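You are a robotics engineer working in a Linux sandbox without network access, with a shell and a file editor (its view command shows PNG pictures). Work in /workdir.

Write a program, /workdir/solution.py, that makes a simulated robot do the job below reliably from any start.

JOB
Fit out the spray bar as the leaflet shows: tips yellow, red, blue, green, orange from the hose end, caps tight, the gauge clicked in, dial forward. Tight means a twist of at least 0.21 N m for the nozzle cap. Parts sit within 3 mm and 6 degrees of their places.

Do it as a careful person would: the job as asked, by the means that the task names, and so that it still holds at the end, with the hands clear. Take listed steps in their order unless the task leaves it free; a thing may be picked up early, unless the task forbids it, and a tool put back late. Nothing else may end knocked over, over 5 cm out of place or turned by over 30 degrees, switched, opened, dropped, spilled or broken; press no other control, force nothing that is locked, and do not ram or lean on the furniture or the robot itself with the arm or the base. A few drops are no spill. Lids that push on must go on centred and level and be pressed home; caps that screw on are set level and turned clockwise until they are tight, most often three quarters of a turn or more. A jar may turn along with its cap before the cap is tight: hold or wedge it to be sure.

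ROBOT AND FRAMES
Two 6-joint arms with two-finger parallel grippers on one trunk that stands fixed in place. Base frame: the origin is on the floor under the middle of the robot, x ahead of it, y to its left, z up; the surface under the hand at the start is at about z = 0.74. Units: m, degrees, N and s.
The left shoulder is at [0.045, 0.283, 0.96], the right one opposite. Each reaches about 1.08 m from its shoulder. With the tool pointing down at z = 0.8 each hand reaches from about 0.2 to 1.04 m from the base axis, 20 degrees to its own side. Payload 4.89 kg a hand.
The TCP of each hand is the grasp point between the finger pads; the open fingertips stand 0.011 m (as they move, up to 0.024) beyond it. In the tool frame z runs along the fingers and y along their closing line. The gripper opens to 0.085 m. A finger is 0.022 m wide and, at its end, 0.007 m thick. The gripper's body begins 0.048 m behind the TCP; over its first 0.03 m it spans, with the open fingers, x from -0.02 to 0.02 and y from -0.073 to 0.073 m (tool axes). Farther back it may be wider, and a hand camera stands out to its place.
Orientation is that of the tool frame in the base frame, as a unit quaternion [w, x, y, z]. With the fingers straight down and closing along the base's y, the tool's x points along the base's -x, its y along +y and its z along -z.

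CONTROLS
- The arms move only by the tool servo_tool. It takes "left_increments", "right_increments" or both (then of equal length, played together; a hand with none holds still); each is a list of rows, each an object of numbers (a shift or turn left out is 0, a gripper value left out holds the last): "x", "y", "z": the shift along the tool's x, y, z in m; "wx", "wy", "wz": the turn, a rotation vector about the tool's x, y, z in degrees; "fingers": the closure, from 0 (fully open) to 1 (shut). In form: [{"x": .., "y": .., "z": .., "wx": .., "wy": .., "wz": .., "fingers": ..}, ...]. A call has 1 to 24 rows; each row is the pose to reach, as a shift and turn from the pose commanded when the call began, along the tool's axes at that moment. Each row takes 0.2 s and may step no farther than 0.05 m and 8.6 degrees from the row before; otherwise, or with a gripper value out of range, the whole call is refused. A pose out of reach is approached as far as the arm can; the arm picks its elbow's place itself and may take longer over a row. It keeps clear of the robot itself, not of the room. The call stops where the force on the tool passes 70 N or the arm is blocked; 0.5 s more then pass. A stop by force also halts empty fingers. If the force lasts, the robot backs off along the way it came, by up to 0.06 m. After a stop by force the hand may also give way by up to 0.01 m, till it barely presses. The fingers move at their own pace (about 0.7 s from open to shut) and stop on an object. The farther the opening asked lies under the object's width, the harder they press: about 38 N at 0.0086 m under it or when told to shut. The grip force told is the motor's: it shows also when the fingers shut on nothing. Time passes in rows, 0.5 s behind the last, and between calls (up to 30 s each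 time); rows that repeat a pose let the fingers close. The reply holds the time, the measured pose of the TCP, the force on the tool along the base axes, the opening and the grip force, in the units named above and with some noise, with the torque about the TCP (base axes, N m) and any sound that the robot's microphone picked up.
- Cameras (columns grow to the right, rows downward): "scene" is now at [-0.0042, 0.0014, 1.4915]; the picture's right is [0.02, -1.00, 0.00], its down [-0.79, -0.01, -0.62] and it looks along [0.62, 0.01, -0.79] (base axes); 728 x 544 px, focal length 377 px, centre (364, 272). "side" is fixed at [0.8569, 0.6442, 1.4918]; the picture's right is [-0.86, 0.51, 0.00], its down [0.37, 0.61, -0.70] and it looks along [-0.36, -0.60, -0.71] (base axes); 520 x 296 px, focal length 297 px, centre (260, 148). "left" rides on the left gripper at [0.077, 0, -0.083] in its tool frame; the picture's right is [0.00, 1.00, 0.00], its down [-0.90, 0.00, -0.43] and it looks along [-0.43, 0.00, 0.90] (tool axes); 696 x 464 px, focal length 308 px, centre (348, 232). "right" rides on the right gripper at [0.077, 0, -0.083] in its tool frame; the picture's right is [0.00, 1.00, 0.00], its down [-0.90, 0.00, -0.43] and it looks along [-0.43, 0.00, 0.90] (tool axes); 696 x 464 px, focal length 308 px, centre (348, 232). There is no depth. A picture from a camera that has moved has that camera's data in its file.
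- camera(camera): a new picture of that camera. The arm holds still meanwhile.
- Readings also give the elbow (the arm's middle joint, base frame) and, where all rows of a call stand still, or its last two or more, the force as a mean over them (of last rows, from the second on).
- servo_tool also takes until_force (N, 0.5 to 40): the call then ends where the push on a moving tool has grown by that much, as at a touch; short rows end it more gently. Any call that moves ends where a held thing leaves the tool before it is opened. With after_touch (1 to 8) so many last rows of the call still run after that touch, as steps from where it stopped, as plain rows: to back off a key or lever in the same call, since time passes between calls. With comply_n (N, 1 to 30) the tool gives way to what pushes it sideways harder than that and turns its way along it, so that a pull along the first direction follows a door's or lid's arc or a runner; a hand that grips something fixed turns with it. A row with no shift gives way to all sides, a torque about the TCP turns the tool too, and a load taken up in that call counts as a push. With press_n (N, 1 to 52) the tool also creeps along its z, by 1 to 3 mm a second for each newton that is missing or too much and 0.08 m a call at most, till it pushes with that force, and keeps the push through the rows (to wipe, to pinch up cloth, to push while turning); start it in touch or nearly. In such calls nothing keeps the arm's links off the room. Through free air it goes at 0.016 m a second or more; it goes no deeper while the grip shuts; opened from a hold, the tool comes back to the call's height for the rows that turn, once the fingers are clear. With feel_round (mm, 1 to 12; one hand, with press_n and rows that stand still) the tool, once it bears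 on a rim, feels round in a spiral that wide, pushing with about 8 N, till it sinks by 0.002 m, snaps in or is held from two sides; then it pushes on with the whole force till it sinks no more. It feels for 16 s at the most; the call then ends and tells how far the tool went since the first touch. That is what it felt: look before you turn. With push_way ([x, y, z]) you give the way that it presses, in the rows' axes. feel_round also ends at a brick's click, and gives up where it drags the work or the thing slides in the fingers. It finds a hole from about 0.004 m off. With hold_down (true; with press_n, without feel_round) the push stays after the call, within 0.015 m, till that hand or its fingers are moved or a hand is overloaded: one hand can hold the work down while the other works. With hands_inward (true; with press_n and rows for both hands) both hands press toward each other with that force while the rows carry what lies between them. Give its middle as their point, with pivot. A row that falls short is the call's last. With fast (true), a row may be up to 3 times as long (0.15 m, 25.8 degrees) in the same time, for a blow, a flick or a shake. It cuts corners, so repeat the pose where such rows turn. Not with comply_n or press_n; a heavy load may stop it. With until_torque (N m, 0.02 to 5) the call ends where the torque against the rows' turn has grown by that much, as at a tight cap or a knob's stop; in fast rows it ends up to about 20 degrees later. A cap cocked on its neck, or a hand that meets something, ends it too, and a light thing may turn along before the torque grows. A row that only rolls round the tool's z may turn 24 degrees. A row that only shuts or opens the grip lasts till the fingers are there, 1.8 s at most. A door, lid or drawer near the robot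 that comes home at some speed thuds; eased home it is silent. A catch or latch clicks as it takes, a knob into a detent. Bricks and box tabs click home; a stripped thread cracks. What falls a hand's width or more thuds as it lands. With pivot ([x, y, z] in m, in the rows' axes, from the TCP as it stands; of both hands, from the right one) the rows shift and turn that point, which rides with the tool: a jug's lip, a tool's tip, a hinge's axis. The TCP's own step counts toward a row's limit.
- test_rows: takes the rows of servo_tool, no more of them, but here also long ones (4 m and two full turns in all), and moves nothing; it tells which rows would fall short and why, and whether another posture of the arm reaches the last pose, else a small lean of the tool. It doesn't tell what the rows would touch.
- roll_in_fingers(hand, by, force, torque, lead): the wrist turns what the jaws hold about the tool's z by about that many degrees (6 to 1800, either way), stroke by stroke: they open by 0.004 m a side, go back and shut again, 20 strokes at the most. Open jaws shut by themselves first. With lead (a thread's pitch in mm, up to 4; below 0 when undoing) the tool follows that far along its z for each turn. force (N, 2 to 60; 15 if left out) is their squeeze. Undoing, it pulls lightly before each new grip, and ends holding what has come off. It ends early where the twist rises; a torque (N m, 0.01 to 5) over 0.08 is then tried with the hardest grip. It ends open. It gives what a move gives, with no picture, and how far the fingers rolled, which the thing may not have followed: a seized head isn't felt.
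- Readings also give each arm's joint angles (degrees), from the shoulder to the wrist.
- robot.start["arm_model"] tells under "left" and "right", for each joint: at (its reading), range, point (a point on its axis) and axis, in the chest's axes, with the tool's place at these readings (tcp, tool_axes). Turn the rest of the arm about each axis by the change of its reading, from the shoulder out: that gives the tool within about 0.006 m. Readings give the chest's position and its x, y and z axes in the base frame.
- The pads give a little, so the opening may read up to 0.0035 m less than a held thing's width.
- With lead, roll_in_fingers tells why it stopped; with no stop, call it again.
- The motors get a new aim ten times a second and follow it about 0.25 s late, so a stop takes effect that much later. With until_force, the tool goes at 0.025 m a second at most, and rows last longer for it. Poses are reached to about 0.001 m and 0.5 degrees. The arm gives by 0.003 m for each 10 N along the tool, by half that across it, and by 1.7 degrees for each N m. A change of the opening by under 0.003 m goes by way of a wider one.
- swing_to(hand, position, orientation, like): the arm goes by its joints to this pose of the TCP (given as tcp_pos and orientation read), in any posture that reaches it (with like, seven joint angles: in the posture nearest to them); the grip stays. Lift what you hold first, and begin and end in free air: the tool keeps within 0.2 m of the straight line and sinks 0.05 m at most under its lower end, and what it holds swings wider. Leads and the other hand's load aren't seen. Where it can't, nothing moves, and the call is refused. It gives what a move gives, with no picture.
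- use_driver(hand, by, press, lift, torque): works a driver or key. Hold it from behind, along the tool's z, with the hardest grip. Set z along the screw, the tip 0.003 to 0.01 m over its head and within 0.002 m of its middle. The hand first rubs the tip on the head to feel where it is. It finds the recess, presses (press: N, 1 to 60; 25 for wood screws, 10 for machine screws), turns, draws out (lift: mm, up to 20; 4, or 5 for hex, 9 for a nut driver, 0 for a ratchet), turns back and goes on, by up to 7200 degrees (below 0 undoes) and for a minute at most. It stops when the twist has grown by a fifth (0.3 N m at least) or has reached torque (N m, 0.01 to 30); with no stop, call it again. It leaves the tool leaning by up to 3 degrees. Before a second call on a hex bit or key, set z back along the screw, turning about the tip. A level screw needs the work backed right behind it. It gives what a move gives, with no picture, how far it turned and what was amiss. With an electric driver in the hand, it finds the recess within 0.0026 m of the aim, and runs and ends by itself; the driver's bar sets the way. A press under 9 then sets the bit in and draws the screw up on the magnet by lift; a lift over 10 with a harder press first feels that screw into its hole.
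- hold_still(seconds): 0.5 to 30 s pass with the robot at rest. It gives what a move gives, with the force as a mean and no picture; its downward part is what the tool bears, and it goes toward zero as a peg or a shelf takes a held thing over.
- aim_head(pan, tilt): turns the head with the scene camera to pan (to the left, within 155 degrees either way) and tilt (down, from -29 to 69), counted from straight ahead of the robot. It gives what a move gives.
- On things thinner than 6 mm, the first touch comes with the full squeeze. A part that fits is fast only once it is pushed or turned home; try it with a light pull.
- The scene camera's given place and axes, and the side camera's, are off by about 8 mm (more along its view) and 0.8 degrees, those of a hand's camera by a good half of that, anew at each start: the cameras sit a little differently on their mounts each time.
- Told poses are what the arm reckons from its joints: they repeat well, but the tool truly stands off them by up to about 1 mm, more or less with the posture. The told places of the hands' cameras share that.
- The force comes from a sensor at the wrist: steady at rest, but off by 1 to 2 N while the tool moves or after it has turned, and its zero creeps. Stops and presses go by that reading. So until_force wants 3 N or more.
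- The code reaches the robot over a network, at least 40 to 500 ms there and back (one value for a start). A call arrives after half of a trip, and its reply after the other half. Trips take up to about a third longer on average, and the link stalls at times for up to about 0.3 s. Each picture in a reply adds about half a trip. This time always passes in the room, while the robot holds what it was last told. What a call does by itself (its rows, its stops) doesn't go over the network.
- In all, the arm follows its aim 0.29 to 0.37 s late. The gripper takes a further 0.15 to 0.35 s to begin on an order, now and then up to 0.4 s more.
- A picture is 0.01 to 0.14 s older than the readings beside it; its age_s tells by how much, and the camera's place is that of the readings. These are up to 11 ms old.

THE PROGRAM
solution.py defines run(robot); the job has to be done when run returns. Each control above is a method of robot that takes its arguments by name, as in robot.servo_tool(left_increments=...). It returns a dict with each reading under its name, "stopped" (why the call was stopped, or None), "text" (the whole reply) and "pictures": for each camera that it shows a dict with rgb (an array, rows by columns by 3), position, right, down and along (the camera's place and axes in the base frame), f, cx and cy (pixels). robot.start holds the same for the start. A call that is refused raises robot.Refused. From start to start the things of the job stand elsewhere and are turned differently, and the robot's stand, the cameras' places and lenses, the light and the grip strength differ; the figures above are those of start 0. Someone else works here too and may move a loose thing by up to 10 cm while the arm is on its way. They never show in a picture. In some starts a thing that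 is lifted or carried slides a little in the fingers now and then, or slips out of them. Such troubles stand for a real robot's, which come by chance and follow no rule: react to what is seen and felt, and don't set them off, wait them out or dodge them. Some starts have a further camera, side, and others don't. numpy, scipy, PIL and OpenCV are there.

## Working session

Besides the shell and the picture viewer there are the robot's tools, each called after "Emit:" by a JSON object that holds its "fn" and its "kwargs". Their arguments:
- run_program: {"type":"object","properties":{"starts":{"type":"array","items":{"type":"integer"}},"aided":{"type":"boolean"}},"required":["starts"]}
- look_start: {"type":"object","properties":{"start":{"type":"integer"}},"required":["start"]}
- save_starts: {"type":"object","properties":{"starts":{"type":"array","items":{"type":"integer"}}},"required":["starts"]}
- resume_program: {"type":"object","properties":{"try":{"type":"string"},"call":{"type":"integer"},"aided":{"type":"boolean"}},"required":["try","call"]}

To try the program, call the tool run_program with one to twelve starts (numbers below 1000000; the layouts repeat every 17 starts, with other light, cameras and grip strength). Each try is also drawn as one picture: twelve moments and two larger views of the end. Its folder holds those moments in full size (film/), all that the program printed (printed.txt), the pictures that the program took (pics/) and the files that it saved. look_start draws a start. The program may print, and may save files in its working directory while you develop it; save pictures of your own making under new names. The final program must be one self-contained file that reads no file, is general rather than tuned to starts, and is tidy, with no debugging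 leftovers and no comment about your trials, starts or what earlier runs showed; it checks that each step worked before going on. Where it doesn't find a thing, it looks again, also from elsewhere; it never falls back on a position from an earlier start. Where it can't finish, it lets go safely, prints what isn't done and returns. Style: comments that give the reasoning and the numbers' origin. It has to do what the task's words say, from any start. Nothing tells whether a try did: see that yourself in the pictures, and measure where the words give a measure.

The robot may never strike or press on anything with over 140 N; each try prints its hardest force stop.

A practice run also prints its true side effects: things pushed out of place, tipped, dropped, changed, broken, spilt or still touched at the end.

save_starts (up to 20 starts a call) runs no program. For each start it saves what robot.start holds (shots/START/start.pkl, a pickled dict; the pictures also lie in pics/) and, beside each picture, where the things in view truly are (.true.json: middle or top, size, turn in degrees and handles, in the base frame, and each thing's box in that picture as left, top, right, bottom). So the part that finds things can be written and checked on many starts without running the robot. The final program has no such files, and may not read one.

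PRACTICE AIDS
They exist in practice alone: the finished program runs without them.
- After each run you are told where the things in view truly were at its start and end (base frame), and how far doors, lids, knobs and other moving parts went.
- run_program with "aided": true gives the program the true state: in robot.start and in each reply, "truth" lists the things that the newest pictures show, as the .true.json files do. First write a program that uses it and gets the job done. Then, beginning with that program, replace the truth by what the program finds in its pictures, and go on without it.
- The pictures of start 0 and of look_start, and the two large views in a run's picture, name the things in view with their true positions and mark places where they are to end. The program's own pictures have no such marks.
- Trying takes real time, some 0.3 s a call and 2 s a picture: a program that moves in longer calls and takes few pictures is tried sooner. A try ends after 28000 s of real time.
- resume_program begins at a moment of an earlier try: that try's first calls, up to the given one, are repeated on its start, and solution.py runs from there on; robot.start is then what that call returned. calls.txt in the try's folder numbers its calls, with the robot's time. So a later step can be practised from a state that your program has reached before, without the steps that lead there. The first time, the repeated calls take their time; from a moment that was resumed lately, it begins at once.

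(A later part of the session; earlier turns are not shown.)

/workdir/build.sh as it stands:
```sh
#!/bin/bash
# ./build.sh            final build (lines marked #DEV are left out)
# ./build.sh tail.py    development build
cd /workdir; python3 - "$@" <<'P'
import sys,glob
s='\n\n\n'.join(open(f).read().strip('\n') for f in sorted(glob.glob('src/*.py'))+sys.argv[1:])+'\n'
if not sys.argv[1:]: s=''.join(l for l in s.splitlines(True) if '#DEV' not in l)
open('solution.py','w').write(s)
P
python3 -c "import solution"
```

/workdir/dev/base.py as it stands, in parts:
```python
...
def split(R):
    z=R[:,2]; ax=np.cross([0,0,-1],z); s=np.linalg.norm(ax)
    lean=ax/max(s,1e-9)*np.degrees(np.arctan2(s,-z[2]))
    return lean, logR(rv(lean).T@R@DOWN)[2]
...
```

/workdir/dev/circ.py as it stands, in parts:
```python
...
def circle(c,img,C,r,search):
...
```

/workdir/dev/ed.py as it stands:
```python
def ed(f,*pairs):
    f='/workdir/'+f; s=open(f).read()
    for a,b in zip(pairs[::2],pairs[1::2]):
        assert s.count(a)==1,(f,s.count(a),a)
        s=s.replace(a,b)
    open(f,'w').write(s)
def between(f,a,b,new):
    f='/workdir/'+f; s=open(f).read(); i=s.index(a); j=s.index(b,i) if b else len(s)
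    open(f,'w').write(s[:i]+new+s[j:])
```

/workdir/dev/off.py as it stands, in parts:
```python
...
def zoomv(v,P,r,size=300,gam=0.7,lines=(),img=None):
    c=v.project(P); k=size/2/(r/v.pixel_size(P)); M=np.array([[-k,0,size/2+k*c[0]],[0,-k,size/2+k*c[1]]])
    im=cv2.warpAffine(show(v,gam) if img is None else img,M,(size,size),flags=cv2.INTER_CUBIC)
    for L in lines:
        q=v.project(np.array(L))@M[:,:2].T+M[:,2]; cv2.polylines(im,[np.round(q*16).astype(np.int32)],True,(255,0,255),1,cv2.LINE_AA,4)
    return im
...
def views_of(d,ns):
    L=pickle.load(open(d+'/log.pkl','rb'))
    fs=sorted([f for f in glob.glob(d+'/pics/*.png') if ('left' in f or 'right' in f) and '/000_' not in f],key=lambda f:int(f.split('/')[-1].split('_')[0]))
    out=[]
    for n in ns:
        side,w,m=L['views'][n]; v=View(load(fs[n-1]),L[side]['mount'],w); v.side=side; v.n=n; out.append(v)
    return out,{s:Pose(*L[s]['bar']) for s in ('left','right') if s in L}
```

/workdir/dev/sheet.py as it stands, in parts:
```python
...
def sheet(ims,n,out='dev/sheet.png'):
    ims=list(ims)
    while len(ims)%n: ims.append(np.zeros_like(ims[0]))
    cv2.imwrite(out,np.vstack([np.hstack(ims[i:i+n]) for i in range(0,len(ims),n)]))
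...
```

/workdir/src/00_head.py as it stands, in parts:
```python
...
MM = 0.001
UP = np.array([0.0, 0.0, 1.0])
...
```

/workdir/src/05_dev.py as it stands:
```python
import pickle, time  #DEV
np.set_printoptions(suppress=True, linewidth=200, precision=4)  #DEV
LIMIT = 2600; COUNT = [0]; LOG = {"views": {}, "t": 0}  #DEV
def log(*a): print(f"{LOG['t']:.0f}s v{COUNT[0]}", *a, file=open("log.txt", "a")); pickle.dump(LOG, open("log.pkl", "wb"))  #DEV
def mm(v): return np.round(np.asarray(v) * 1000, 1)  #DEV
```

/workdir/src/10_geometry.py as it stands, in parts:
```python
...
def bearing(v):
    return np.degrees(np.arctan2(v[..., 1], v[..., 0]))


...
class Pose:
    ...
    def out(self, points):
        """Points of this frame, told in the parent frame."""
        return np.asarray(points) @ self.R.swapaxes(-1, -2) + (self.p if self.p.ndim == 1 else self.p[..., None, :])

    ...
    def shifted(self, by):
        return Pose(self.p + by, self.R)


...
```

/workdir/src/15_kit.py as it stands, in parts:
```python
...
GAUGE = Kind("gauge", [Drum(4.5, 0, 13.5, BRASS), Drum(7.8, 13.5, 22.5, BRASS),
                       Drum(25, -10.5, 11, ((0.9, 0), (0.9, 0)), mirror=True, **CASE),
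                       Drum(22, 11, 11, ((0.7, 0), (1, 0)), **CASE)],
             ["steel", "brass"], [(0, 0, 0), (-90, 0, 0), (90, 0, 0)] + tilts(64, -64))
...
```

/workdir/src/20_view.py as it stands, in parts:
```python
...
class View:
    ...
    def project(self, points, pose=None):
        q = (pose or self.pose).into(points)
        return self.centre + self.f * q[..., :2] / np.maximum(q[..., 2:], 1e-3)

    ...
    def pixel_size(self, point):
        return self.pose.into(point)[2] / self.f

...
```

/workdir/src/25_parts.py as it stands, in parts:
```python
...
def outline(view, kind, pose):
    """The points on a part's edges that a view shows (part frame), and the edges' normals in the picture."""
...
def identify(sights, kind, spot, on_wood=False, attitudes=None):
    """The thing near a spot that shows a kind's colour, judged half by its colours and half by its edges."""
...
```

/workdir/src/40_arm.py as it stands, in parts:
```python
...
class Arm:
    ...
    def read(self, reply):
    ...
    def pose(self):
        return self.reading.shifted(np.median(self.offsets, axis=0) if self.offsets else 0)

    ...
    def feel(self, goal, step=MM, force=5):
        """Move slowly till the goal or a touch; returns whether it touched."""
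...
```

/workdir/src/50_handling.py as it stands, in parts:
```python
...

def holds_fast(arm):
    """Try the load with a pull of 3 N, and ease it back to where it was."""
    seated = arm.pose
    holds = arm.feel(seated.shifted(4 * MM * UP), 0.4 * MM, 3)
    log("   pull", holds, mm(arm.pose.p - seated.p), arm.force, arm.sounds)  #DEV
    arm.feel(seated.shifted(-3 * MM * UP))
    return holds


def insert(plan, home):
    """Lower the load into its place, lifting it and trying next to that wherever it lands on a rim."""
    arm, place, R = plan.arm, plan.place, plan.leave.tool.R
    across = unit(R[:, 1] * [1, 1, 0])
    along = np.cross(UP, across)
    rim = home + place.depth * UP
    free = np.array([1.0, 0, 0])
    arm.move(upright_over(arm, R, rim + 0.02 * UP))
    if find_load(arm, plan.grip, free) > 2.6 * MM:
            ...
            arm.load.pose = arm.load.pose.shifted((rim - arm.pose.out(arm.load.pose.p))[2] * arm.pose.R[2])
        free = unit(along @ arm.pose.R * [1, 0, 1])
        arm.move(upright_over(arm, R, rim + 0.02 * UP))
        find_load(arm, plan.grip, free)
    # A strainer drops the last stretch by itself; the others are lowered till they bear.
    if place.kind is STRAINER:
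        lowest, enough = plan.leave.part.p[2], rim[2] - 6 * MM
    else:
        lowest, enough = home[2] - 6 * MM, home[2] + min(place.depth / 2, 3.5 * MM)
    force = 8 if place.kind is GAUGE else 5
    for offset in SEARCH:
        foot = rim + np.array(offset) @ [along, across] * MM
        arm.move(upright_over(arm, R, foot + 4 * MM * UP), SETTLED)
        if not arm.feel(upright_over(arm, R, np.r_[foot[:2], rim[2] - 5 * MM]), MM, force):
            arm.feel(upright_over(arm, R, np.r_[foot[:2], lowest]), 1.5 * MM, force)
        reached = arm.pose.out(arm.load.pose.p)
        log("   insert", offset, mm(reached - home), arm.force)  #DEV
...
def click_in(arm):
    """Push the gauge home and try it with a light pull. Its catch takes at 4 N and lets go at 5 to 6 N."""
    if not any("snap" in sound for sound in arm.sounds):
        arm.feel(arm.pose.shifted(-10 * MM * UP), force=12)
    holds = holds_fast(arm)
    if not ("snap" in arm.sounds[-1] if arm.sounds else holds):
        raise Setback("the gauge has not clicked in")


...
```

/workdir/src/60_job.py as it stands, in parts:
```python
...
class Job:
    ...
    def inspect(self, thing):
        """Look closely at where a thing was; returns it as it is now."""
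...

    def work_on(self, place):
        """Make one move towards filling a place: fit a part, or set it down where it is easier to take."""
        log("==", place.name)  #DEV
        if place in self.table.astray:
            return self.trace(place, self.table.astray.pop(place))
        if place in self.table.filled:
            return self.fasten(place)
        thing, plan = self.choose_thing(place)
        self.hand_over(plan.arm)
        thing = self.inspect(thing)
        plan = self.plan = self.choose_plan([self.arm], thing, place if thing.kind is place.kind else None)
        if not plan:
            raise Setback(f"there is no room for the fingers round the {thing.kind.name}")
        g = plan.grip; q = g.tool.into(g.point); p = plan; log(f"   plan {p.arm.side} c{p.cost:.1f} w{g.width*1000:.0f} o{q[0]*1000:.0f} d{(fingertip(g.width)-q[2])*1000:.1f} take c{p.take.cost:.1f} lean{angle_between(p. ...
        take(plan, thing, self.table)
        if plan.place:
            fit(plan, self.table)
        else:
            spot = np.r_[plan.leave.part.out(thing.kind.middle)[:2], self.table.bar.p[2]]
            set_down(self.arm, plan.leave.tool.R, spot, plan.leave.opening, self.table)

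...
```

```bash
cd /workdir && cat > /tmp/e.py <<'E'
exec(open('/workdir/dev/ed.py').read())
between('src/50_handling.py','def holds_fast','def insert','''def holds_fast(arm):
    """Whether the load stays where it is under a pull of 3 N."""
    return arm.feel(arm.pose.shifted(4 * MM * UP), 0.4 * MM, 3)


''')
ed('src/50_handling.py',
"min(place.depth / 2, 3.5 * MM)","min(place.depth / 2, 6 * MM)",
"""    holds = holds_fast(arm)
""","""    pushed, holds = arm.pose, holds_fast(arm)
    log("   pull", holds, mm(arm.pose.p - pushed.p), arm.force, arm.sounds)  #DEV
    arm.feel(pushed.shifted(-6 * MM * UP), force=8)
""")
ed('src/60_job.py',"    def work_on","    def work_on")
E
python3 /tmp/e.py; sed -i 's/LIMIT = 2600/LIMIT = 3200/' src/05_dev.py; ./build.sh dev/none.py; free -m
```

```text
               total        used        free      shared  buff/cache   available
Mem:            3984         396        3392          13         428        3588
Swap:              0           0           0
```

Emit:
{"fn": "run_program", "kwargs": {"starts": [0,2,3,4,6,11,13,16]}}

```text
start 0: the program ran to its end; ended at 1622 s after 754 calls; force stops 0; side effects: none; picture: runs/025_start0/film.png
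truly, at the start (base frame, m): nozzle strainer middle [0.583, 0.309, 0.754], turned 94.0 degrees; yellow nozzle tip middle [0.573, -0.071, 0.748], turned -87.0 degrees; nozzle strainer middle [0.569, 0.246, 0.754], turned 96.0 degrees; red nozzle tip middle [0.443, -0.077, 0.751], turned -127.0 degrees; nozzle strainer middle [0.512, 0.391, 0.754], turned 52.0 degrees; blue nozzle tip middle [0.781, -0.034, 0.748], turned 124.0 degrees; nozzle strainer middle [0.423, 0.08, 0.754], turned -33.0 degrees; green nozzle tip middle [0.547, -0.317, 0.751], turned -73.0 degrees; nozzle strainer middle [0.724, -0.206, 0.754], turned 116.0 degrees; orange nozzle tip middle [0.676, -0.416, 0.751], turned 54.0 degrees; nozzle cap middle [0.506, 0.006, 0.749], turned -78.0 degrees; nozzle cap middle [0.712, 0.369, 0.749], turned 126.0 degrees; nozzle cap middle [0.747, 0.063, 0.749], turned 129.0 degrees; nozzle cap middle [0.457, -0.28, 0.749], turned 80.0 degrees; nozzle cap middle [0.744, -0.055, 0.749], turned -165.0 degrees; pressure gauge middle [0.615, -0.303, 0.776], turned 101.0 degrees
truly, at the end (base frame, m): nozzle strainer middle [0.614, 0.12, 0.81], turned 72.0 degrees; yellow nozzle tip middle [0.616, 0.185, 0.831], turned 137.0 degrees; nozzle strainer middle [0.615, 0.055, 0.81], turned 85.0 degrees; red nozzle tip middle [0.614, 0.121, 0.831], turned -109.0 degrees; nozzle strainer middle [0.616, 0.185, 0.81], turned 37.0 degrees; blue nozzle tip middle [0.615, 0.056, 0.831], turned 58.0 degrees; nozzle strainer middle [0.616, -0.01, 0.81], turned -32.0 degrees; green nozzle tip middle [0.615, -0.01, 0.831], turned -43.0 degrees; nozzle strainer middle [0.615, -0.075, 0.81], turned 122.0 degrees; orange nozzle tip middle [0.615, -0.074, 0.831], turned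 84.0 degrees; nozzle cap middle [0.615, 0.055, 0.822], turned -69.0 degrees; nozzle cap middle [0.615, 0.185, 0.822], turned 68.0 degrees; nozzle cap middle [0.615, 0.12, 0.822], turned 88.0 degrees; nozzle cap middle [0.615, -0.075, 0.822], turned 69.0 degrees; nozzle cap middle [0.615, -0.01, 0.822], turned -163.0 degrees; pressure gauge middle [0.615, -0.15, 0.828], turned -90.0 degrees
The spray bar is fitted out.

start 2: the program ran to its end; ended at 1483 s after 717 calls; force stops 0; side effects: none; picture: runs/025_start2/film.png
truly, at the start (base frame, m): nozzle strainer middle [0.546, 0.032, 0.754], turned 126.0 degrees; yellow nozzle tip middle [0.751, -0.135, 0.751], turned 36.0 degrees; nozzle strainer middle [0.671, 0.1, 0.754], turned -127.0 degrees; red nozzle tip middle [0.561, -0.125, 0.751], turned 84.0 degrees; nozzle strainer middle [0.682, 0.395, 0.754], turned -67.0 degrees; blue nozzle tip middle [0.835, -0.101, 0.751], turned 162.0 degrees; nozzle strainer middle [0.801, 0.266, 0.754], turned -31.0 degrees; green nozzle tip middle [0.854, -0.16, 0.751], turned 106.0 degrees; nozzle strainer middle [0.814, -0.027, 0.754], turned 114.0 degrees; orange nozzle tip middle [0.608, -0.244, 0.751], turned 147.0 degrees; nozzle cap middle [0.765, 0.374, 0.749], turned -123.0 degrees; nozzle cap middle [0.819, 0.209, 0.749], turned 33.0 degrees; nozzle cap middle [0.723, 0.441, 0.749], turned -98.0 degrees; nozzle cap middle [0.772, 0.144, 0.749], turned 97.0 degrees; nozzle cap middle [0.829, 0.104, 0.749], turned -77.0 degrees; pressure gauge middle [0.763, 0.037, 0.754], turned -177.0 degrees
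truly, at the end (base frame, m): nozzle strainer middle [0.715, 0.09, 0.81], turned 130.0 degrees; yellow nozzle tip middle [0.715, 0.285, 0.831], turned 73.0 degrees; red nozzle tip middle [0.715, 0.22, 0.831], turned 114.0 degrees; blue nozzle tip middle [0.715, 0.154, 0.831], turned -179.0 degrees; green nozzle tip middle [0.715, 0.09, 0.831], turned 130.0 degrees; nozzle strainer middle [0.715, 0.025, 0.81], turned 112.0 degrees; orange nozzle tip middle [0.715, 0.025, 0.831], turned 159.0 degrees; nozzle cap middle [0.715, 0.22, 0.822], turned -168.0 degrees; nozzle cap middle [0.715, 0.155, 0.822], turned 40.0 degrees; nozzle cap middle [0.715, 0.285, 0.822], turned 176.0 degrees; nozzle cap middle [0.715, 0.09, 0.822], turned 50.0 degrees; nozzle cap middle [0.715, 0.025, 0.822], turned -92.0 degrees; pressure gauge middle [0.715, -0.05, 0.828], turned -90.0 degrees
Setback with the gauge in the coupler: no gauge was at hand, so the table was looked over again
The spray bar is fitted out.

start 3: the program ran to its end; ended at 1609 s after 775 calls; force stops 0; side effects: none; picture: runs/025_start3/film.png
truly, at the start (base frame, m): nozzle strainer middle [0.672, 0.189, 0.754], turned 81.0 degrees; yellow nozzle tip middle [0.673, -0.076, 0.751], turned -32.0 degrees; nozzle strainer middle [0.833, 0.112, 0.754], turned 5.0 degrees; red nozzle tip middle [0.558, 0.077, 0.751], turned 121.0 degrees; nozzle strainer middle [0.758, 0.485, 0.754], turned -134.0 degrees; blue nozzle tip middle [0.555, -0.015, 0.751], turned 18.0 degrees; nozzle strainer middle [0.785, -0.139, 0.754], turned -84.0 degrees; green nozzle tip middle [0.684, 0.05, 0.756], turned 125.0 degrees; nozzle strainer middle [0.79, 0.002, 0.747], turned 79.0 degrees;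 orange nozzle tip middle [0.566, -0.175, 0.751], turned 124.0 degrees; nozzle cap middle [0.513, 0.123, 0.749], turned -93.0 degrees; nozzle cap middle [0.458, 0.204, 0.749], turned -100.0 degrees; nozzle cap middle [0.734, 0.366, 0.749], turned 97.0 degrees; nozzle cap middle [0.513, -0.226, 0.749], turned 2.0 degrees; nozzle cap middle [0.911, -0.212, 0.749], turned 106.0 degrees; pressure gauge middle [0.794, -0.316, 0.776], turned -19.0 degrees
truly, at the end (base frame, m): nozzle strainer middle [0.715, 0.171, 0.81], turned 74.0 degrees; yellow nozzle tip middle [0.715, 0.235, 0.831], turned -37.0 degrees; nozzle strainer middle [0.715, 0.106, 0.81], turned -3.0 degrees; red nozzle tip middle [0.715, 0.17, 0.831], turned 132.0 degrees; nozzle strainer middle [0.715, 0.236, 0.81], turned -165.0 degrees; blue nozzle tip middle [0.715, 0.105, 0.831], turned 31.0 degrees; nozzle strainer middle [0.715, -0.025, 0.81], turned -77.0 degrees; green nozzle tip middle [0.716, 0.04, 0.831], turned 111.0 degrees; nozzle strainer middle [0.716, 0.04, 0.81], turned 29.0 degrees; orange nozzle tip middle [0.715, -0.025, 0.831], turned 135.0 degrees; nozzle cap middle [0.715, 0.105, 0.822], turned -173.0 degrees; nozzle cap middle [0.715, 0.17, 0.822], turned -146.0 degrees; nozzle cap middle [0.715, 0.235, 0.822], turned 28.0 degrees; nozzle cap middle [0.715, -0.025, 0.822], turned -29.0 degrees; nozzle cap middle [0.715, 0.04, 0.822], turned 118.0 degrees; pressure gauge middle [0.715, -0.1, 0.828], turned -90.0 degrees
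Setback with the strainer in neck 5: the strainer is no longer where it was seen
Setback with the strainer in neck 5: no strainer was at hand, so the table was looked over again
The spray bar is fitted out.

start 4: the program ran to its end; ended at 2014 s after 914 calls; force stops 0; side effects: none; picture: runs/025_start4/film.png
truly, at the start (base frame, m): nozzle strainer middle [0.648, 0.084, 0.747], turned -98.0 degrees; yellow nozzle tip middle [0.665, -0.029, 0.751], turned -45.0 degrees; nozzle strainer middle [0.798, 0.11, 0.754], turned 110.0 degrees; red nozzle tip middle [0.809, 0.28, 0.751], turned 155.0 degrees; nozzle strainer middle [0.776, 0.102, 0.747], turned 72.0 degrees; blue nozzle tip middle [0.8, -0.193, 0.751], turned -144.0 degrees; nozzle strainer middle [0.612, 0.349, 0.754], turned 24.0 degrees; green nozzle tip middle [0.764, 0.001, 0.751], turned -104.0 degrees; nozzle strainer middle [0.764, 0.277, 0.754], turned 94.0 degrees; orange nozzle tip middle [0.781, -0.06, 0.751], turned -35.0 degrees; nozzle cap middle [0.796, 0.496, 0.749], turned 1.0 degrees; nozzle cap middle [0.942, 0.277, 0.749], turned 177.0 degrees; nozzle cap middle [0.827, 0.156, 0.749], turned -176.0 degrees; nozzle cap middle [0.833, 0.035, 0.749], turned -54.0 degrees; nozzle cap middle [0.529, -0.096, 0.749], turned -177.0 degrees; pressure gauge middle [0.848, -0.05, 0.776], turned 89.0 degrees
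truly, at the end (base frame, m): nozzle strainer middle [0.714, -0.025, 0.81], turned 61.0 degrees; yellow nozzle tip middle [0.715, 0.235, 0.831], turned -49.0 degrees; nozzle strainer middle [0.715, 0.105, 0.81], turned 99.0 degrees; red nozzle tip middle [0.715, 0.169, 0.831], turned 147.0 degrees; nozzle strainer middle [0.715, 0.04, 0.81], turned 14.0 degrees; nozzle strainer middle [0.714, 0.235, 0.81], turned 13.0 degrees; nozzle strainer middle [0.715, 0.17, 0.81], turned 82.0 degrees; nozzle cap middle [0.715, 0.235, 0.822], turned -76.0 degrees; nozzle cap middle [0.715, 0.17, 0.822], turned -173.0 degrees; nozzle cap middle [0.715, 0.105, 0.822], turned 153.0 degrees; nozzle cap middle [0.715, 0.04, 0.822], turned -63.0 degrees; nozzle cap middle [0.715, -0.025, 0.822], turned 105.0 degrees; pressure gauge middle [0.715, -0.1, 0.828], turned 90.0 degrees
Setback with the gauge in the coupler: the gauge in the coupler is not seen to be home
Setback with the gauge in the coupler: no gauge was at hand, so the table was looked over again
Setback with the gauge in the coupler: no gauge was at hand, so the table was looked over again
Setback with the gauge in the coupler: no gauge was at hand, so the table was looked over again
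Setback with the gauge in the coupler: no gauge was at hand, so the table was looked over again
Not done: the gauge in the coupler

start 6: the program ran to its end; ended at 1665 s after 812 calls; force stops 0; side effects: none; picture: runs/025_start6/film.png
truly, at the start (base frame, m): nozzle strainer middle [0.474, 0.287, 0.754], turned -86.0 degrees; yellow nozzle tip middle [0.633, -0.102, 0.768], turned 131.0 degrees; nozzle strainer middle [0.699, 0.11, 0.754], turned -111.0 degrees; red nozzle tip middle [0.663, 0.162, 0.751], turned 178.0 degrees; nozzle strainer middle [0.539, 0.386, 0.754], turned -101.0 degrees; blue nozzle tip middle [0.67, 0.224, 0.748], turned -45.0 degrees; nozzle strainer middle [0.44, 0.103, 0.754], turned -90.0 degrees; green nozzle tip middle [0.419, 0.018, 0.751], turned 23.0 degrees; nozzle strainer middle [0.561, 0.133, 0.754], turned -108.0 degrees; orange nozzle tip middle [0.505, -0.147, 0.751], turned 24.0 degrees; nozzle cap middle [0.555, 0.56, 0.749], turned -147.0 degrees; nozzle cap middle [0.715, 0.531, 0.749], turned -129.0 degrees; nozzle cap middle [0.806, 0.406, 0.749], turned -134.0 degrees; nozzle cap middle [0.733, -0.147, 0.749], turned 17.0 degrees; nozzle cap middle [0.634, -0.114, 0.749], turned -102.0 degrees; pressure gauge middle [0.717, 0.016, 0.776], turned 146.0 degrees
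truly, at the end (base frame, m): nozzle strainer middle [0.614, 0.22, 0.81], turned -90.0 degrees; yellow nozzle tip middle [0.615, 0.285, 0.831], turned -178.0 degrees; nozzle strainer middle [0.615, 0.09, 0.81], turned -120.0 degrees; red nozzle tip middle [0.614, 0.22, 0.831], turned 172.0 degrees; blue nozzle tip middle [0.615, 0.155, 0.831], turned -179.0 degrees; nozzle strainer middle [0.614, 0.025, 0.81], turned -85.0 degrees; green nozzle tip middle [0.615, 0.09, 0.831], turned 27.0 degrees; nozzle strainer middle [0.615, 0.155, 0.81], turned -107.0 degrees; orange nozzle tip middle [0.615, 0.025, 0.831], turned -43.0 degrees; nozzle cap middle [0.615, 0.285, 0.822], turned 103.0 degrees; nozzle cap middle [0.615, 0.22, 0.822], turned 177.0 degrees; nozzle cap middle [0.615, 0.155, 0.822], turned 179.0 degrees; nozzle cap middle [0.615, 0.025, 0.822], turned -4.0 degrees; nozzle cap middle [0.615, 0.09, 0.822], turned -39.0 degrees; pressure gauge middle [0.615, -0.05, 0.828], turned -90.0 degrees
Setback with the cap on neck 2: the cap would not go in
The spray bar is fitted out.

start 11: the program ran to its end; ended at 1655 s after 739 calls; force stops 0; side effects: none; picture: runs/025_start11/film.png
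truly, at the start (base frame, m): nozzle strainer middle [0.803, 0.176, 0.754], turned -116.0 degrees; yellow nozzle tip middle [0.599, 0.164, 0.751], turned -34.0 degrees; nozzle strainer middle [0.588, 0.504, 0.754], turned -176.0 degrees; red nozzle tip middle [0.467, -0.04, 0.751], turned 54.0 degrees; nozzle strainer middle [0.615, 0.304, 0.754], turned 92.0 degrees; blue nozzle tip middle [0.737, 0.243, 0.751], turned 48.0 degrees; nozzle strainer middle [0.747, 0.01, 0.754], turned 27.0 degrees; green nozzle tip middle [0.517, 0.318, 0.751], turned 133.0 degrees; nozzle strainer middle [0.685, 0.36, 0.754], turned -32.0 degrees; orange nozzle tip middle [0.588, -0.033, 0.763], turned 93.0 degrees; nozzle cap middle [0.695, 0.467, 0.749], turned -64.0 degrees; nozzle cap middle [0.816, 0.528, 0.749], turned -12.0 degrees; nozzle cap middle [0.793, 0.277, 0.749], turned 175.0 degrees; nozzle cap middle [0.638, -0.17, 0.749], turned 99.0 degrees; nozzle cap middle [0.542, -0.172, 0.749], turned -31.0 degrees; pressure gauge middle [0.547, -0.236, 0.776], turned 14.0 degrees
truly, at the end (base frame, m): nozzle strainer middle [0.665, 0.091, 0.81], turned -130.0 degrees; yellow nozzle tip middle [0.665, 0.285, 0.831], turned -105.0 degrees; nozzle strainer middle [0.666, 0.285, 0.81], turned 163.0 degrees; red nozzle tip middle [0.666, 0.22, 0.831], turned 82.0 degrees; nozzle strainer middle [0.664, 0.155, 0.81], turned 84.0 degrees; blue nozzle tip middle [0.665, 0.155, 0.831], turned 44.0 degrees; nozzle strainer middle [0.665, 0.025, 0.81], turned 30.0 degrees; green nozzle tip middle [0.664, 0.09, 0.831], turned 113.0 degrees; nozzle strainer middle [0.666, 0.22, 0.81], turned -77.0 degrees; orange nozzle tip middle [0.665, 0.025, 0.831], turned 101.0 degrees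; nozzle cap middle [0.665, 0.22, 0.822], turned -107.0 degrees; nozzle cap middle [0.665, 0.285, 0.822], turned -33.0 degrees; nozzle cap middle [0.665, 0.155, 0.822], turned 156.0 degrees; nozzle cap middle [0.665, 0.09, 0.822], turned 134.0 degrees; nozzle cap middle [0.665, 0.025, 0.822], turned -66.0 degrees; pressure gauge middle [0.665, -0.05, 0.828], turned -90.0 degrees
The spray bar is fitted out.

start 13: the program ran to its end; ended at 1852 s after 901 calls; force stops 0; side effects: none; picture: runs/025_start13/film.png
truly, at the start (base frame, m): nozzle strainer middle [0.422, 0.283, 0.754], turned -175.0 degrees; yellow nozzle tip middle [0.437, -0.069, 0.751], turned -177.0 degrees; nozzle strainer middle [0.479, 0.404, 0.754], turned -90.0 degrees; red nozzle tip middle [0.573, 0.12, 0.751], turned -72.0 degrees; nozzle strainer middle [0.581, 0.529, 0.754], turned 98.0 degrees; blue nozzle tip middle [0.681, 0.047, 0.748], turned 103.0 degrees; nozzle strainer middle [0.462, 0.106, 0.754], turned 36.0 degrees; green nozzle tip middle [0.426, 0.318, 0.751], turned 10.0 degrees; nozzle strainer middle [0.753, 0.04, 0.754], turned -54.0 degrees; orange nozzle tip middle [0.511, -0.24, 0.751], turned -164.0 degrees; nozzle cap middle [0.545, 0.399, 0.749], turned 152.0 degrees; nozzle cap middle [0.715, 0.145, 0.749], turned -135.0 degrees; nozzle cap middle [0.656, 0.366, 0.749], turned 40.0 degrees; nozzle cap middle [0.619, -0.129, 0.749], turned -129.0 degrees; nozzle cap middle [0.453, -0.197, 0.749], turned -17.0 degrees; pressure gauge middle [0.744, -0.055, 0.776], turned -93.0 degrees
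truly, at the end (base frame, m): nozzle strainer middle [0.616, 0.155, 0.81], turned 123.0 degrees; yellow nozzle tip middle [0.615, 0.285, 0.831], turned -132.0 degrees; nozzle strainer middle [0.615, 0.22, 0.81], turned -119.0 degrees; red nozzle tip middle [0.614, 0.22, 0.831], turned -84.0 degrees; nozzle strainer middle [0.614, 0.285, 0.81], turned 75.0 degrees; blue nozzle tip middle [0.615, 0.155, 0.831], turned 24.0 degrees; nozzle strainer middle [0.614, 0.09, 0.81], turned 40.0 degrees; green nozzle tip middle [0.615, 0.09, 0.831], turned -17.0 degrees; nozzle strainer middle [0.615, 0.025, 0.81], turned -64.0 degrees; orange nozzle tip middle [0.615, 0.025, 0.831], turned 127.0 degrees; nozzle cap middle [0.615, 0.285, 0.822], turned 115.0 degrees; nozzle cap middle [0.615, 0.155, 0.822], turned -130.0 degrees; nozzle cap middle [0.615, 0.22, 0.822], turned 0.0 degrees; nozzle cap middle [0.615, 0.09, 0.822], turned 154.0 degrees; nozzle cap middle [0.615, 0.025, 0.822], turned -18.0 degrees; pressure gauge middle [0.744, -0.055, 0.776], turned -93.0 degrees
Setback with the orange tip on neck 5: the orange tip is no longer where it was seen
Setback with the orange tip on neck 5: the orange tip is no longer where it was seen
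Setback with the gauge in the coupler: the gauge is no longer where it was seen
Setback with the gauge in the coupler: the gauge is no longer where it was seen
Setback with the gauge in the coupler: the gauge is no longer where it was seen
Setback with the gauge in the coupler: the gauge is no longer where it was seen
Setback with the gauge in the coupler: the gauge is no longer where it was seen
Setback with the gauge in the coupler: the gauge is no longer where it was seen
Setback with the gauge in the coupler: the gauge is no longer where it was seen
Setback with the gauge in the coupler: the gauge is no longer where it was seen
Setback with the gauge in the coupler: the gauge is no longer where it was seen
Setback with the gauge in the coupler: the gauge is no longer where it was seen
Setback with the gauge in the coupler: the gauge is no longer where it was seen
Setback with the gauge in the coupler: the gauge is no longer where it was seen
Not done: the gauge in the coupler

start 16: the program ran to its end; ended at 1660 s after 669 calls; force stops 0; side effects: none; picture: runs/025_start16/film.png
truly, at the start (base frame, m): nozzle strainer middle [0.77, 0.035, 0.754], turned -169.0 degrees; yellow nozzle tip middle [0.583, -0.255, 0.751], turned 10.0 degrees; nozzle strainer middle [0.686, 0.035, 0.759], turned -155.0 degrees; red nozzle tip middle [0.672, 0.295, 0.751], turned -82.0 degrees; nozzle strainer middle [0.846, 0.324, 0.754], turned -156.0 degrees; blue nozzle tip middle [0.726, -0.423, 0.751], turned 49.0 degrees; nozzle strainer middle [0.68, 0.378, 0.754], turned 24.0 degrees; green nozzle tip middle [0.637, -0.343, 0.751], turned 179.0 degrees; nozzle strainer middle [0.631, 0.024, 0.754], turned 165.0 degrees; orange nozzle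 tip middle [0.82, -0.074, 0.751], turned 40.0 degrees; nozzle cap middle [0.526, 0.105, 0.749], turned -151.0 degrees; nozzle cap middle [0.518, 0.198, 0.749], turned 127.0 degrees; nozzle cap middle [0.779, 0.275, 0.749], turned 47.0 degrees; nozzle cap middle [0.811, -0.181, 0.749], turned 129.0 degrees; nozzle cap middle [0.807, -0.415, 0.749], turned -73.0 degrees; pressure gauge middle [0.764, -0.265, 0.776], turned 17.0 degrees
truly, at the end (base frame, m): nozzle strainer middle [0.714, 0.055, 0.81], turned 173.0 degrees; yellow nozzle tip middle [0.715, 0.184, 0.831], turned 41.0 degrees; nozzle strainer middle [0.715, -0.011, 0.81], turned -146.0 degrees; red nozzle tip middle [0.715, 0.12, 0.831], turned -91.0 degrees; nozzle strainer middle [0.716, 0.12, 0.81], turned -178.0 degrees; blue nozzle tip middle [0.714, 0.055, 0.831], turned 88.0 degrees; nozzle strainer middle [0.715, 0.185, 0.81], turned 2.0 degrees; green nozzle tip middle [0.715, -0.01, 0.831], turned -153.0 degrees; nozzle strainer middle [0.715, -0.075, 0.81], turned 155.0 degrees; orange nozzle tip middle [0.715, -0.075, 0.831], turned 47.0 degrees; nozzle cap middle [0.715, 0.055, 0.822], turned 144.0 degrees; nozzle cap middle [0.715, 0.12, 0.822], turned 118.0 degrees; nozzle cap middle [0.715, 0.185, 0.822], turned 32.0 degrees; nozzle cap middle [0.715, -0.01, 0.822], turned 112.0 degrees; nozzle cap middle [0.715, -0.075, 0.822], turned -84.0 degrees; pressure gauge middle [0.715, -0.15, 0.828], turned -90.0 degrees
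The spray bar is fitted out.
```

```bash
cd /workdir; grep -n -A22 "== the gauge" runs/025_start4/log.txt | head -26 | cut -c1-220; echo; grep -A14 "== the gauge" runs/025_start13/log.txt | head -14 | cut -c1-220; grep -h survey runs/025_start{2,4,13}/log.txt | cut -c1-330;  grep -A24 "== the gauge" runs/025_start2/log.txt | head -34 | cut -c1-180
```

```text
200:1702s v185 == the gauge in the coupler
201-1718s v189    inspect 0.08 [ 0.3 -0.3 -0. ] at [848.4 -49.8 777.1] tilt 0 0.6
202-1718s v189    plan right c0.2 w22 o-0 d10.0 take c0.1 lean6 op32 leave c0.1 lean6
203-1729s v190    pregrasp [ 0.2 -0.3  0. ] 0.46
204-1736s v190    gripped 21.9 [-0.5 -0.  -0.1] [-0.5 -0.2 -0.2]
205-1743s v192    landmark [ 0.1 -0.1 -0.3] 0.78
206-1745s v193    held [-0.3 -0.1 -0. ] foot [-1.   0.2  0. ] [-0.4 -0.9 -0.2] 0.56 21.9
207-1752s v193      . stopped in row 10 (right hand): the force on the tool change snap [ 0.7148 -0.1016  0.8542] [ 0.5  0.6 -1.3] 0.0219
208-1752s v193    insert (0, 0) [-0.1  0.7  0.3] [ 0.5  0.6 -1.3]
209-1754s v193      . stopped in row 4 (right hand): the force on the tool changed None [ 0.7148 -0.1016  0.8542] [-0.2  0.8 -0.4] 0.0219
210-1754s v193    pull True [0. 0. 0.] [-0.2  0.8 -0.4] ['snap']
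211-1756s v193      . stopped in row 7 (right hand): the force on the tool changed None [ 0.7149 -0.1016  0.8542] [-0.4  3.1  0.1] 0.0219
212-1762s v195    home? the gauge in the coupler 0.75 0.64 [-0.7  0.7 -1.2] 179.8
213-1762s v195 SETBACK the gauge in the coupler is not seen to be home
214:1764s v195 == the gauge in the coupler
215-1775s v199    perched gauge [ 0.6  0.  -0. ] 0 0.45404777
216:1775s v199 == the gauge in the coupler
217-1830s v215 survey []
218-1830s v215 SETBACK no gauge was at hand, so the table was looked over again
219:1842s v215 == the gauge in the coupler
220-1887s v231 survey []
221-1887s v231 SETBACK no gauge was at hand, so the table was looked over again
222:1898s v231 == the gauge in the coupler
223-1942s v247 survey []
224-1942s v247 SETBACK no gauge was at hand, so the table was looked over again
225:1954s v247 == the gauge in the coupler

1582s v189 == the gauge in the coupler
1596s v193    inspect 0.08 [-0.1 -0.4 -0. ] at [742.5 -53.6 776.1] tilt 0 0.74
1596s v193    plan right c0.1 w22 o0 d10.0 take c0.0 lean0 op32 leave c0.0 lean0
1605s v194    pregrasp [ 0.3 -2.8 -0. ] 0.27
1605s v194 SETBACK the gauge is no longer where it was seen
1606s v194 == the gauge in the coupler
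1617s v198    inspect 0.08 [0. 0. 0.] at [742.6 -53.5 776.1] tilt 0 0.75
1617s v198    plan right c0.1 w22 o0 d10.0 take c0.0 lean0 op32 leave c0.0 lean0
1626s v199    pregrasp [ 0.7 -2.7 -0. ] 0.29
1626s v199 SETBACK the gauge is no longer where it was seen
1628s v199 == the gauge in the coupler
1638s v203    inspect 0.08 [ 0.1 -0.   0. ] at [742.7 -53.5 776.1] tilt 0 0.75
1638s v203    plan right c0.1 w22 o0 d10.0 take c0.0 lean0 op32 leave c0.0 lean0
1648s v204    pregrasp [ 0.7 -2.6  0. ] 0.29
72s v28 survey [('gau', 0.85), ('yel', 0.81), ('red', 0.83), ('blu', 0.85), ('gre', 0.76), ('ora', 0.76), ('cap', 0.89), ('cap', 0.84), ('cap', 0.83), ('cap', 0.88), ('cap', 0.89), ('str', 0.91), ('str', 0.86), ('str', 0.9), ('str', 0.85), ('str', 0.89)]
1377s v194 survey [('gau', 0.87)]
86s v28 survey [('gau', 0.7), ('yel', 0.79), ('red', 0.84), ('blu', 0.8), ('gre', 0.76), ('ora', 0.81), ('cap', 0.83), ('cap', 0.86), ('cap', 0.89), ('cap', 0.83), ('cap', 0.86), ('str', 0.87), ('str', 0.91), ('str', 0.88), ('str', 0.8), ('str', 0.78)]
1830s v215 survey []
1887s v231 survey []
1942s v247 survey []
1999s v263 survey []
79s v28 survey [('gau', 0.73), ('yel', 0.76), ('red', 0.8), ('blu', 0.82), ('gre', 0.84), ('ora', 0.74), ('cap', 0.85), ('cap', 0.83), ('cap', 0.85), ('cap', 0.86), ('cap', 0.85), ('str', 0.79), ('str', 0.84), ('str', 0.88), ('str', 0.92), ('str', 0.89)]
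1322s v178 == the gauge in the coupler
1377s v194 survey [('gau', 0.87)]
1377s v194 SETBACK no gauge was at hand, so the table was looked over again
1386s v194 == the gauge in the coupler
1405s v198    inspect 0.08 [-0.8  0.4  2.7] at [763.1  37.4 754. ] tilt 90 0.79
1405s v198    plan right c12.3 w50 o-4 d5.0 take c3.6 lean18 op54 leave c5.0 lean82 FLIP
1423s v199    pregrasp [-0.2  0.6  0. ] 0.8
1432s v199    gripped 50.1 [ 0.   0.3 -1.2] [-0.4  0.6  0. ]
1448s v199    flip [0.1, -10.0, 0.0, 125.0, 25.1, -90.2, -0.1]
1452s v201    landmark [-0.3 -1.4 -0.1] 0.75
1453s v202    held [-0.6 -0.   0.1] foot [-0.7  0.  -0.2] [ 0.1 -0.4 -0.1] 0.8 50.1
1460s v202      . stopped in row 11 (right hand): the force on the tool change snap [ 0.7021 -0.0451  0.8443] [0.5 0.2 0.1] 0.0501
1460s v202    insert (0, 0) [ 0.8  0.3 -0.8] [0.5 0.2 0.1]
1462s v202      . stopped in row 2 (right hand): the force on the tool changed None [ 0.7021 -0.0451  0.8443] [-0.2  0.  -0.3] 0.0501
1462s v202    pull True [0. 0. 0.] [-0.2  0.  -0.3] ['snap']
1463s v202      . stopped in row 6 (right hand): the force on the tool changed None [ 0.7021 -0.0451  0.8443] [ 0.3  0.1 -1. ] 0.0501
1470s v204    home? the gauge in the coupler 0.77 0.77 [ 1.  -0.2 -0.2] 0.7
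1480s v204    flip [-0.2, -10.2, 0.0, 125.1, 114.9, 89.6, -0.1]
1483s v204 END 0 170.197284246
```

```bash
cd /workdir && cat > /tmp/g.py <<'E'
exec(open('/workdir/dev/off.py').read())
ims=[]
for d,ns,P in (('runs/025_start4',[186,187,188,189,190],[.8484,-.0498,.785]),('runs/025_start13',[190,191,192,193,194],[.7425,-.0536,.785])):
    vs,bars=views_of(d,ns)
    for v in vs: ims.append(zoomv(v,np.array(P),0.05,280))
vs,bars=views_of('runs/025_start4',[194,196,197,198,199])
for v in vs: ims.append(zoomv(v,np.array([.715,-.1,.835]),0.05,280))
sheet(ims,5)
E
python3 /tmp/g.py
```

```text
(no output)
```

View /workdir/dev/sheet.png

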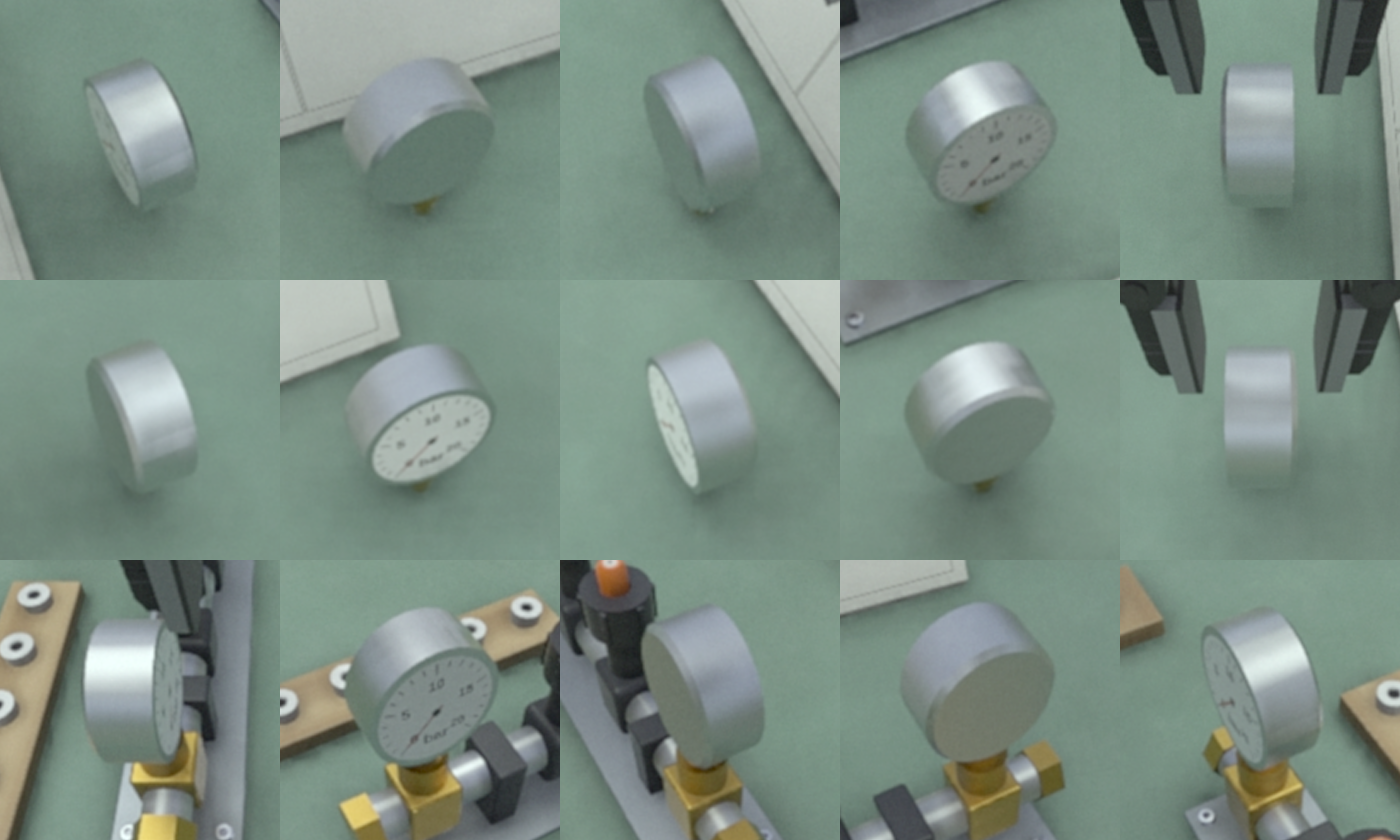

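```bash
cd /workdir && cat > /tmp/g.py <<'E'
exec(open('/workdir/dev/off.py').read())
import re
def dots(v,kind,pose,P,r=0.04,size=280):
    im=zoomv(v,P,r,size); c=v.project(P); k=size/2/(r/v.pixel_size(P))
    pts,n=outline(v,kind,pose)
    for q in size/2-k*(v.project(pose.out(pts))-c): cv2.circle(im,tuple(np.round(q*16).astype(int)),12,(255,0,255),-1,cv2.LINE_AA,4)
    return im
ims=[]
for d in sorted(glob.glob('runs/025_*')):
    L=open(d+'/log.txt').read(); L=L[L.index('== the gauge'):]
    m=re.search(r'v(\d+) +inspect.*at \[(.*?)\]',L); n=int(m[1]); P=np.array(m[2].split(),float)/1000
    vs,bars=views_of(d,range(n-3,n+2)); bar=bars[vs[0].side]
    t=identify([(v,v.open) for v in vs[:4]],GAUGE,np.r_[P[:2],bar.p[2]])
    print(d,mm(t.middle),round(bearing(t.pose.R[:,0]),1),round(t.match,2),re.search('pregrasp.*',L)[0],(re.search('held.*',L) or [''])[0][:70],[x[:40] for x in re.findall('insert.*',L)])
    if d[-2:] in('t4','13','t0'):
        ims+=[dots(v,GAUGE,t.pose,t.pose.out([0,0,.047])) for v in vs]
sheet(ims,5)
E
python3 /tmp/g.py
```

```text
runs/025_start0 [ 616.2 -302.6  776.6] 100.5 0.72 pregrasp [-0.3  0.   0. ] 0.54 held [ 0.2 -0.1  0. ] foot [ 0.7 -0.   0. ] [-0.1  0.5 -0.2] 0.62 22.0 ['insert (0, 0) [-0.1 -0.4  0.1] [-0.1 -1.']
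runs/025_start11 [ 547.1 -236.3  776.8] 13.7 0.73 pregrasp [-0.4  0.4  0. ] 0.36 held [-0.3  0.   0. ] foot [-0.1 -0.1  0. ] [ 0.1  0.2 -0.1] 0.64 22.0 ['insert (0, 0) [-0.1 -0.1  0.2] [-0.3 -1.']
runs/025_start13 [742.6 -53.6 776.1] -93.3 0.76 pregrasp [ 0.3 -2.8 -0. ] 0.27  []
runs/025_start16 [ 763.9 -264.9  776.2] 17.3 0.74 pregrasp [ 0.  -0.1 -0. ] 0.45 held [-0.2 -0.   0. ] foot [-0.6 -0.   0. ] [-0.  -0.4 -0.1] 0.6 21.9 ['insert (0, 0) [0.2 0.  0.3] [ 0.4  0.3 -']
runs/025_start2 [763.1  37.4 754. ] -176.7 0.78 pregrasp [-0.2  0.6  0. ] 0.8 held [-0.6 -0.   0.1] foot [-0.7  0.  -0.2] [ 0.1 -0.4 -0.1] 0.8 50.1 ['insert (0, 0) [ 0.8  0.3 -0.8] [0.5 0.2 ']
runs/025_start3 [ 794.1 -316.5  776.9] -19.1 0.73 pregrasp [ 0.2  0.  -0. ] 0.51 held [0.  0.1 0. ] foot [ 0.4 -0.   0. ] [0.1 0.5 0.1] 0.61 22.0 ['insert (0, 0) [-0.1 -0.2  0.3] [ 0.3  0.']
runs/025_start4 [848.4 -49.8 777.1] -91.5 0.55 pregrasp [ 0.2 -0.3  0. ] 0.46 held [-0.3 -0.1 -0. ] foot [-1.   0.2  0. ] [-0.4 -0.9 -0.2] 0.56 21.9 ['insert (0, 0) [-0.1  0.7  0.3] [ 0.5  0.']
runs/025_start6 [717.1  15.8 776.2] 146.8 0.73 pregrasp [ 0.2 -0.2  0. ] 0.48 held [ 0.3 -0.1 -0. ] foot [ 0.7  0.1 -0. ] [-0.2  0.6  0. ] 0.62 22.0 ['insert (0, 0) [-0.  -0.3 -0.1] [ 0.8 -2.']
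```

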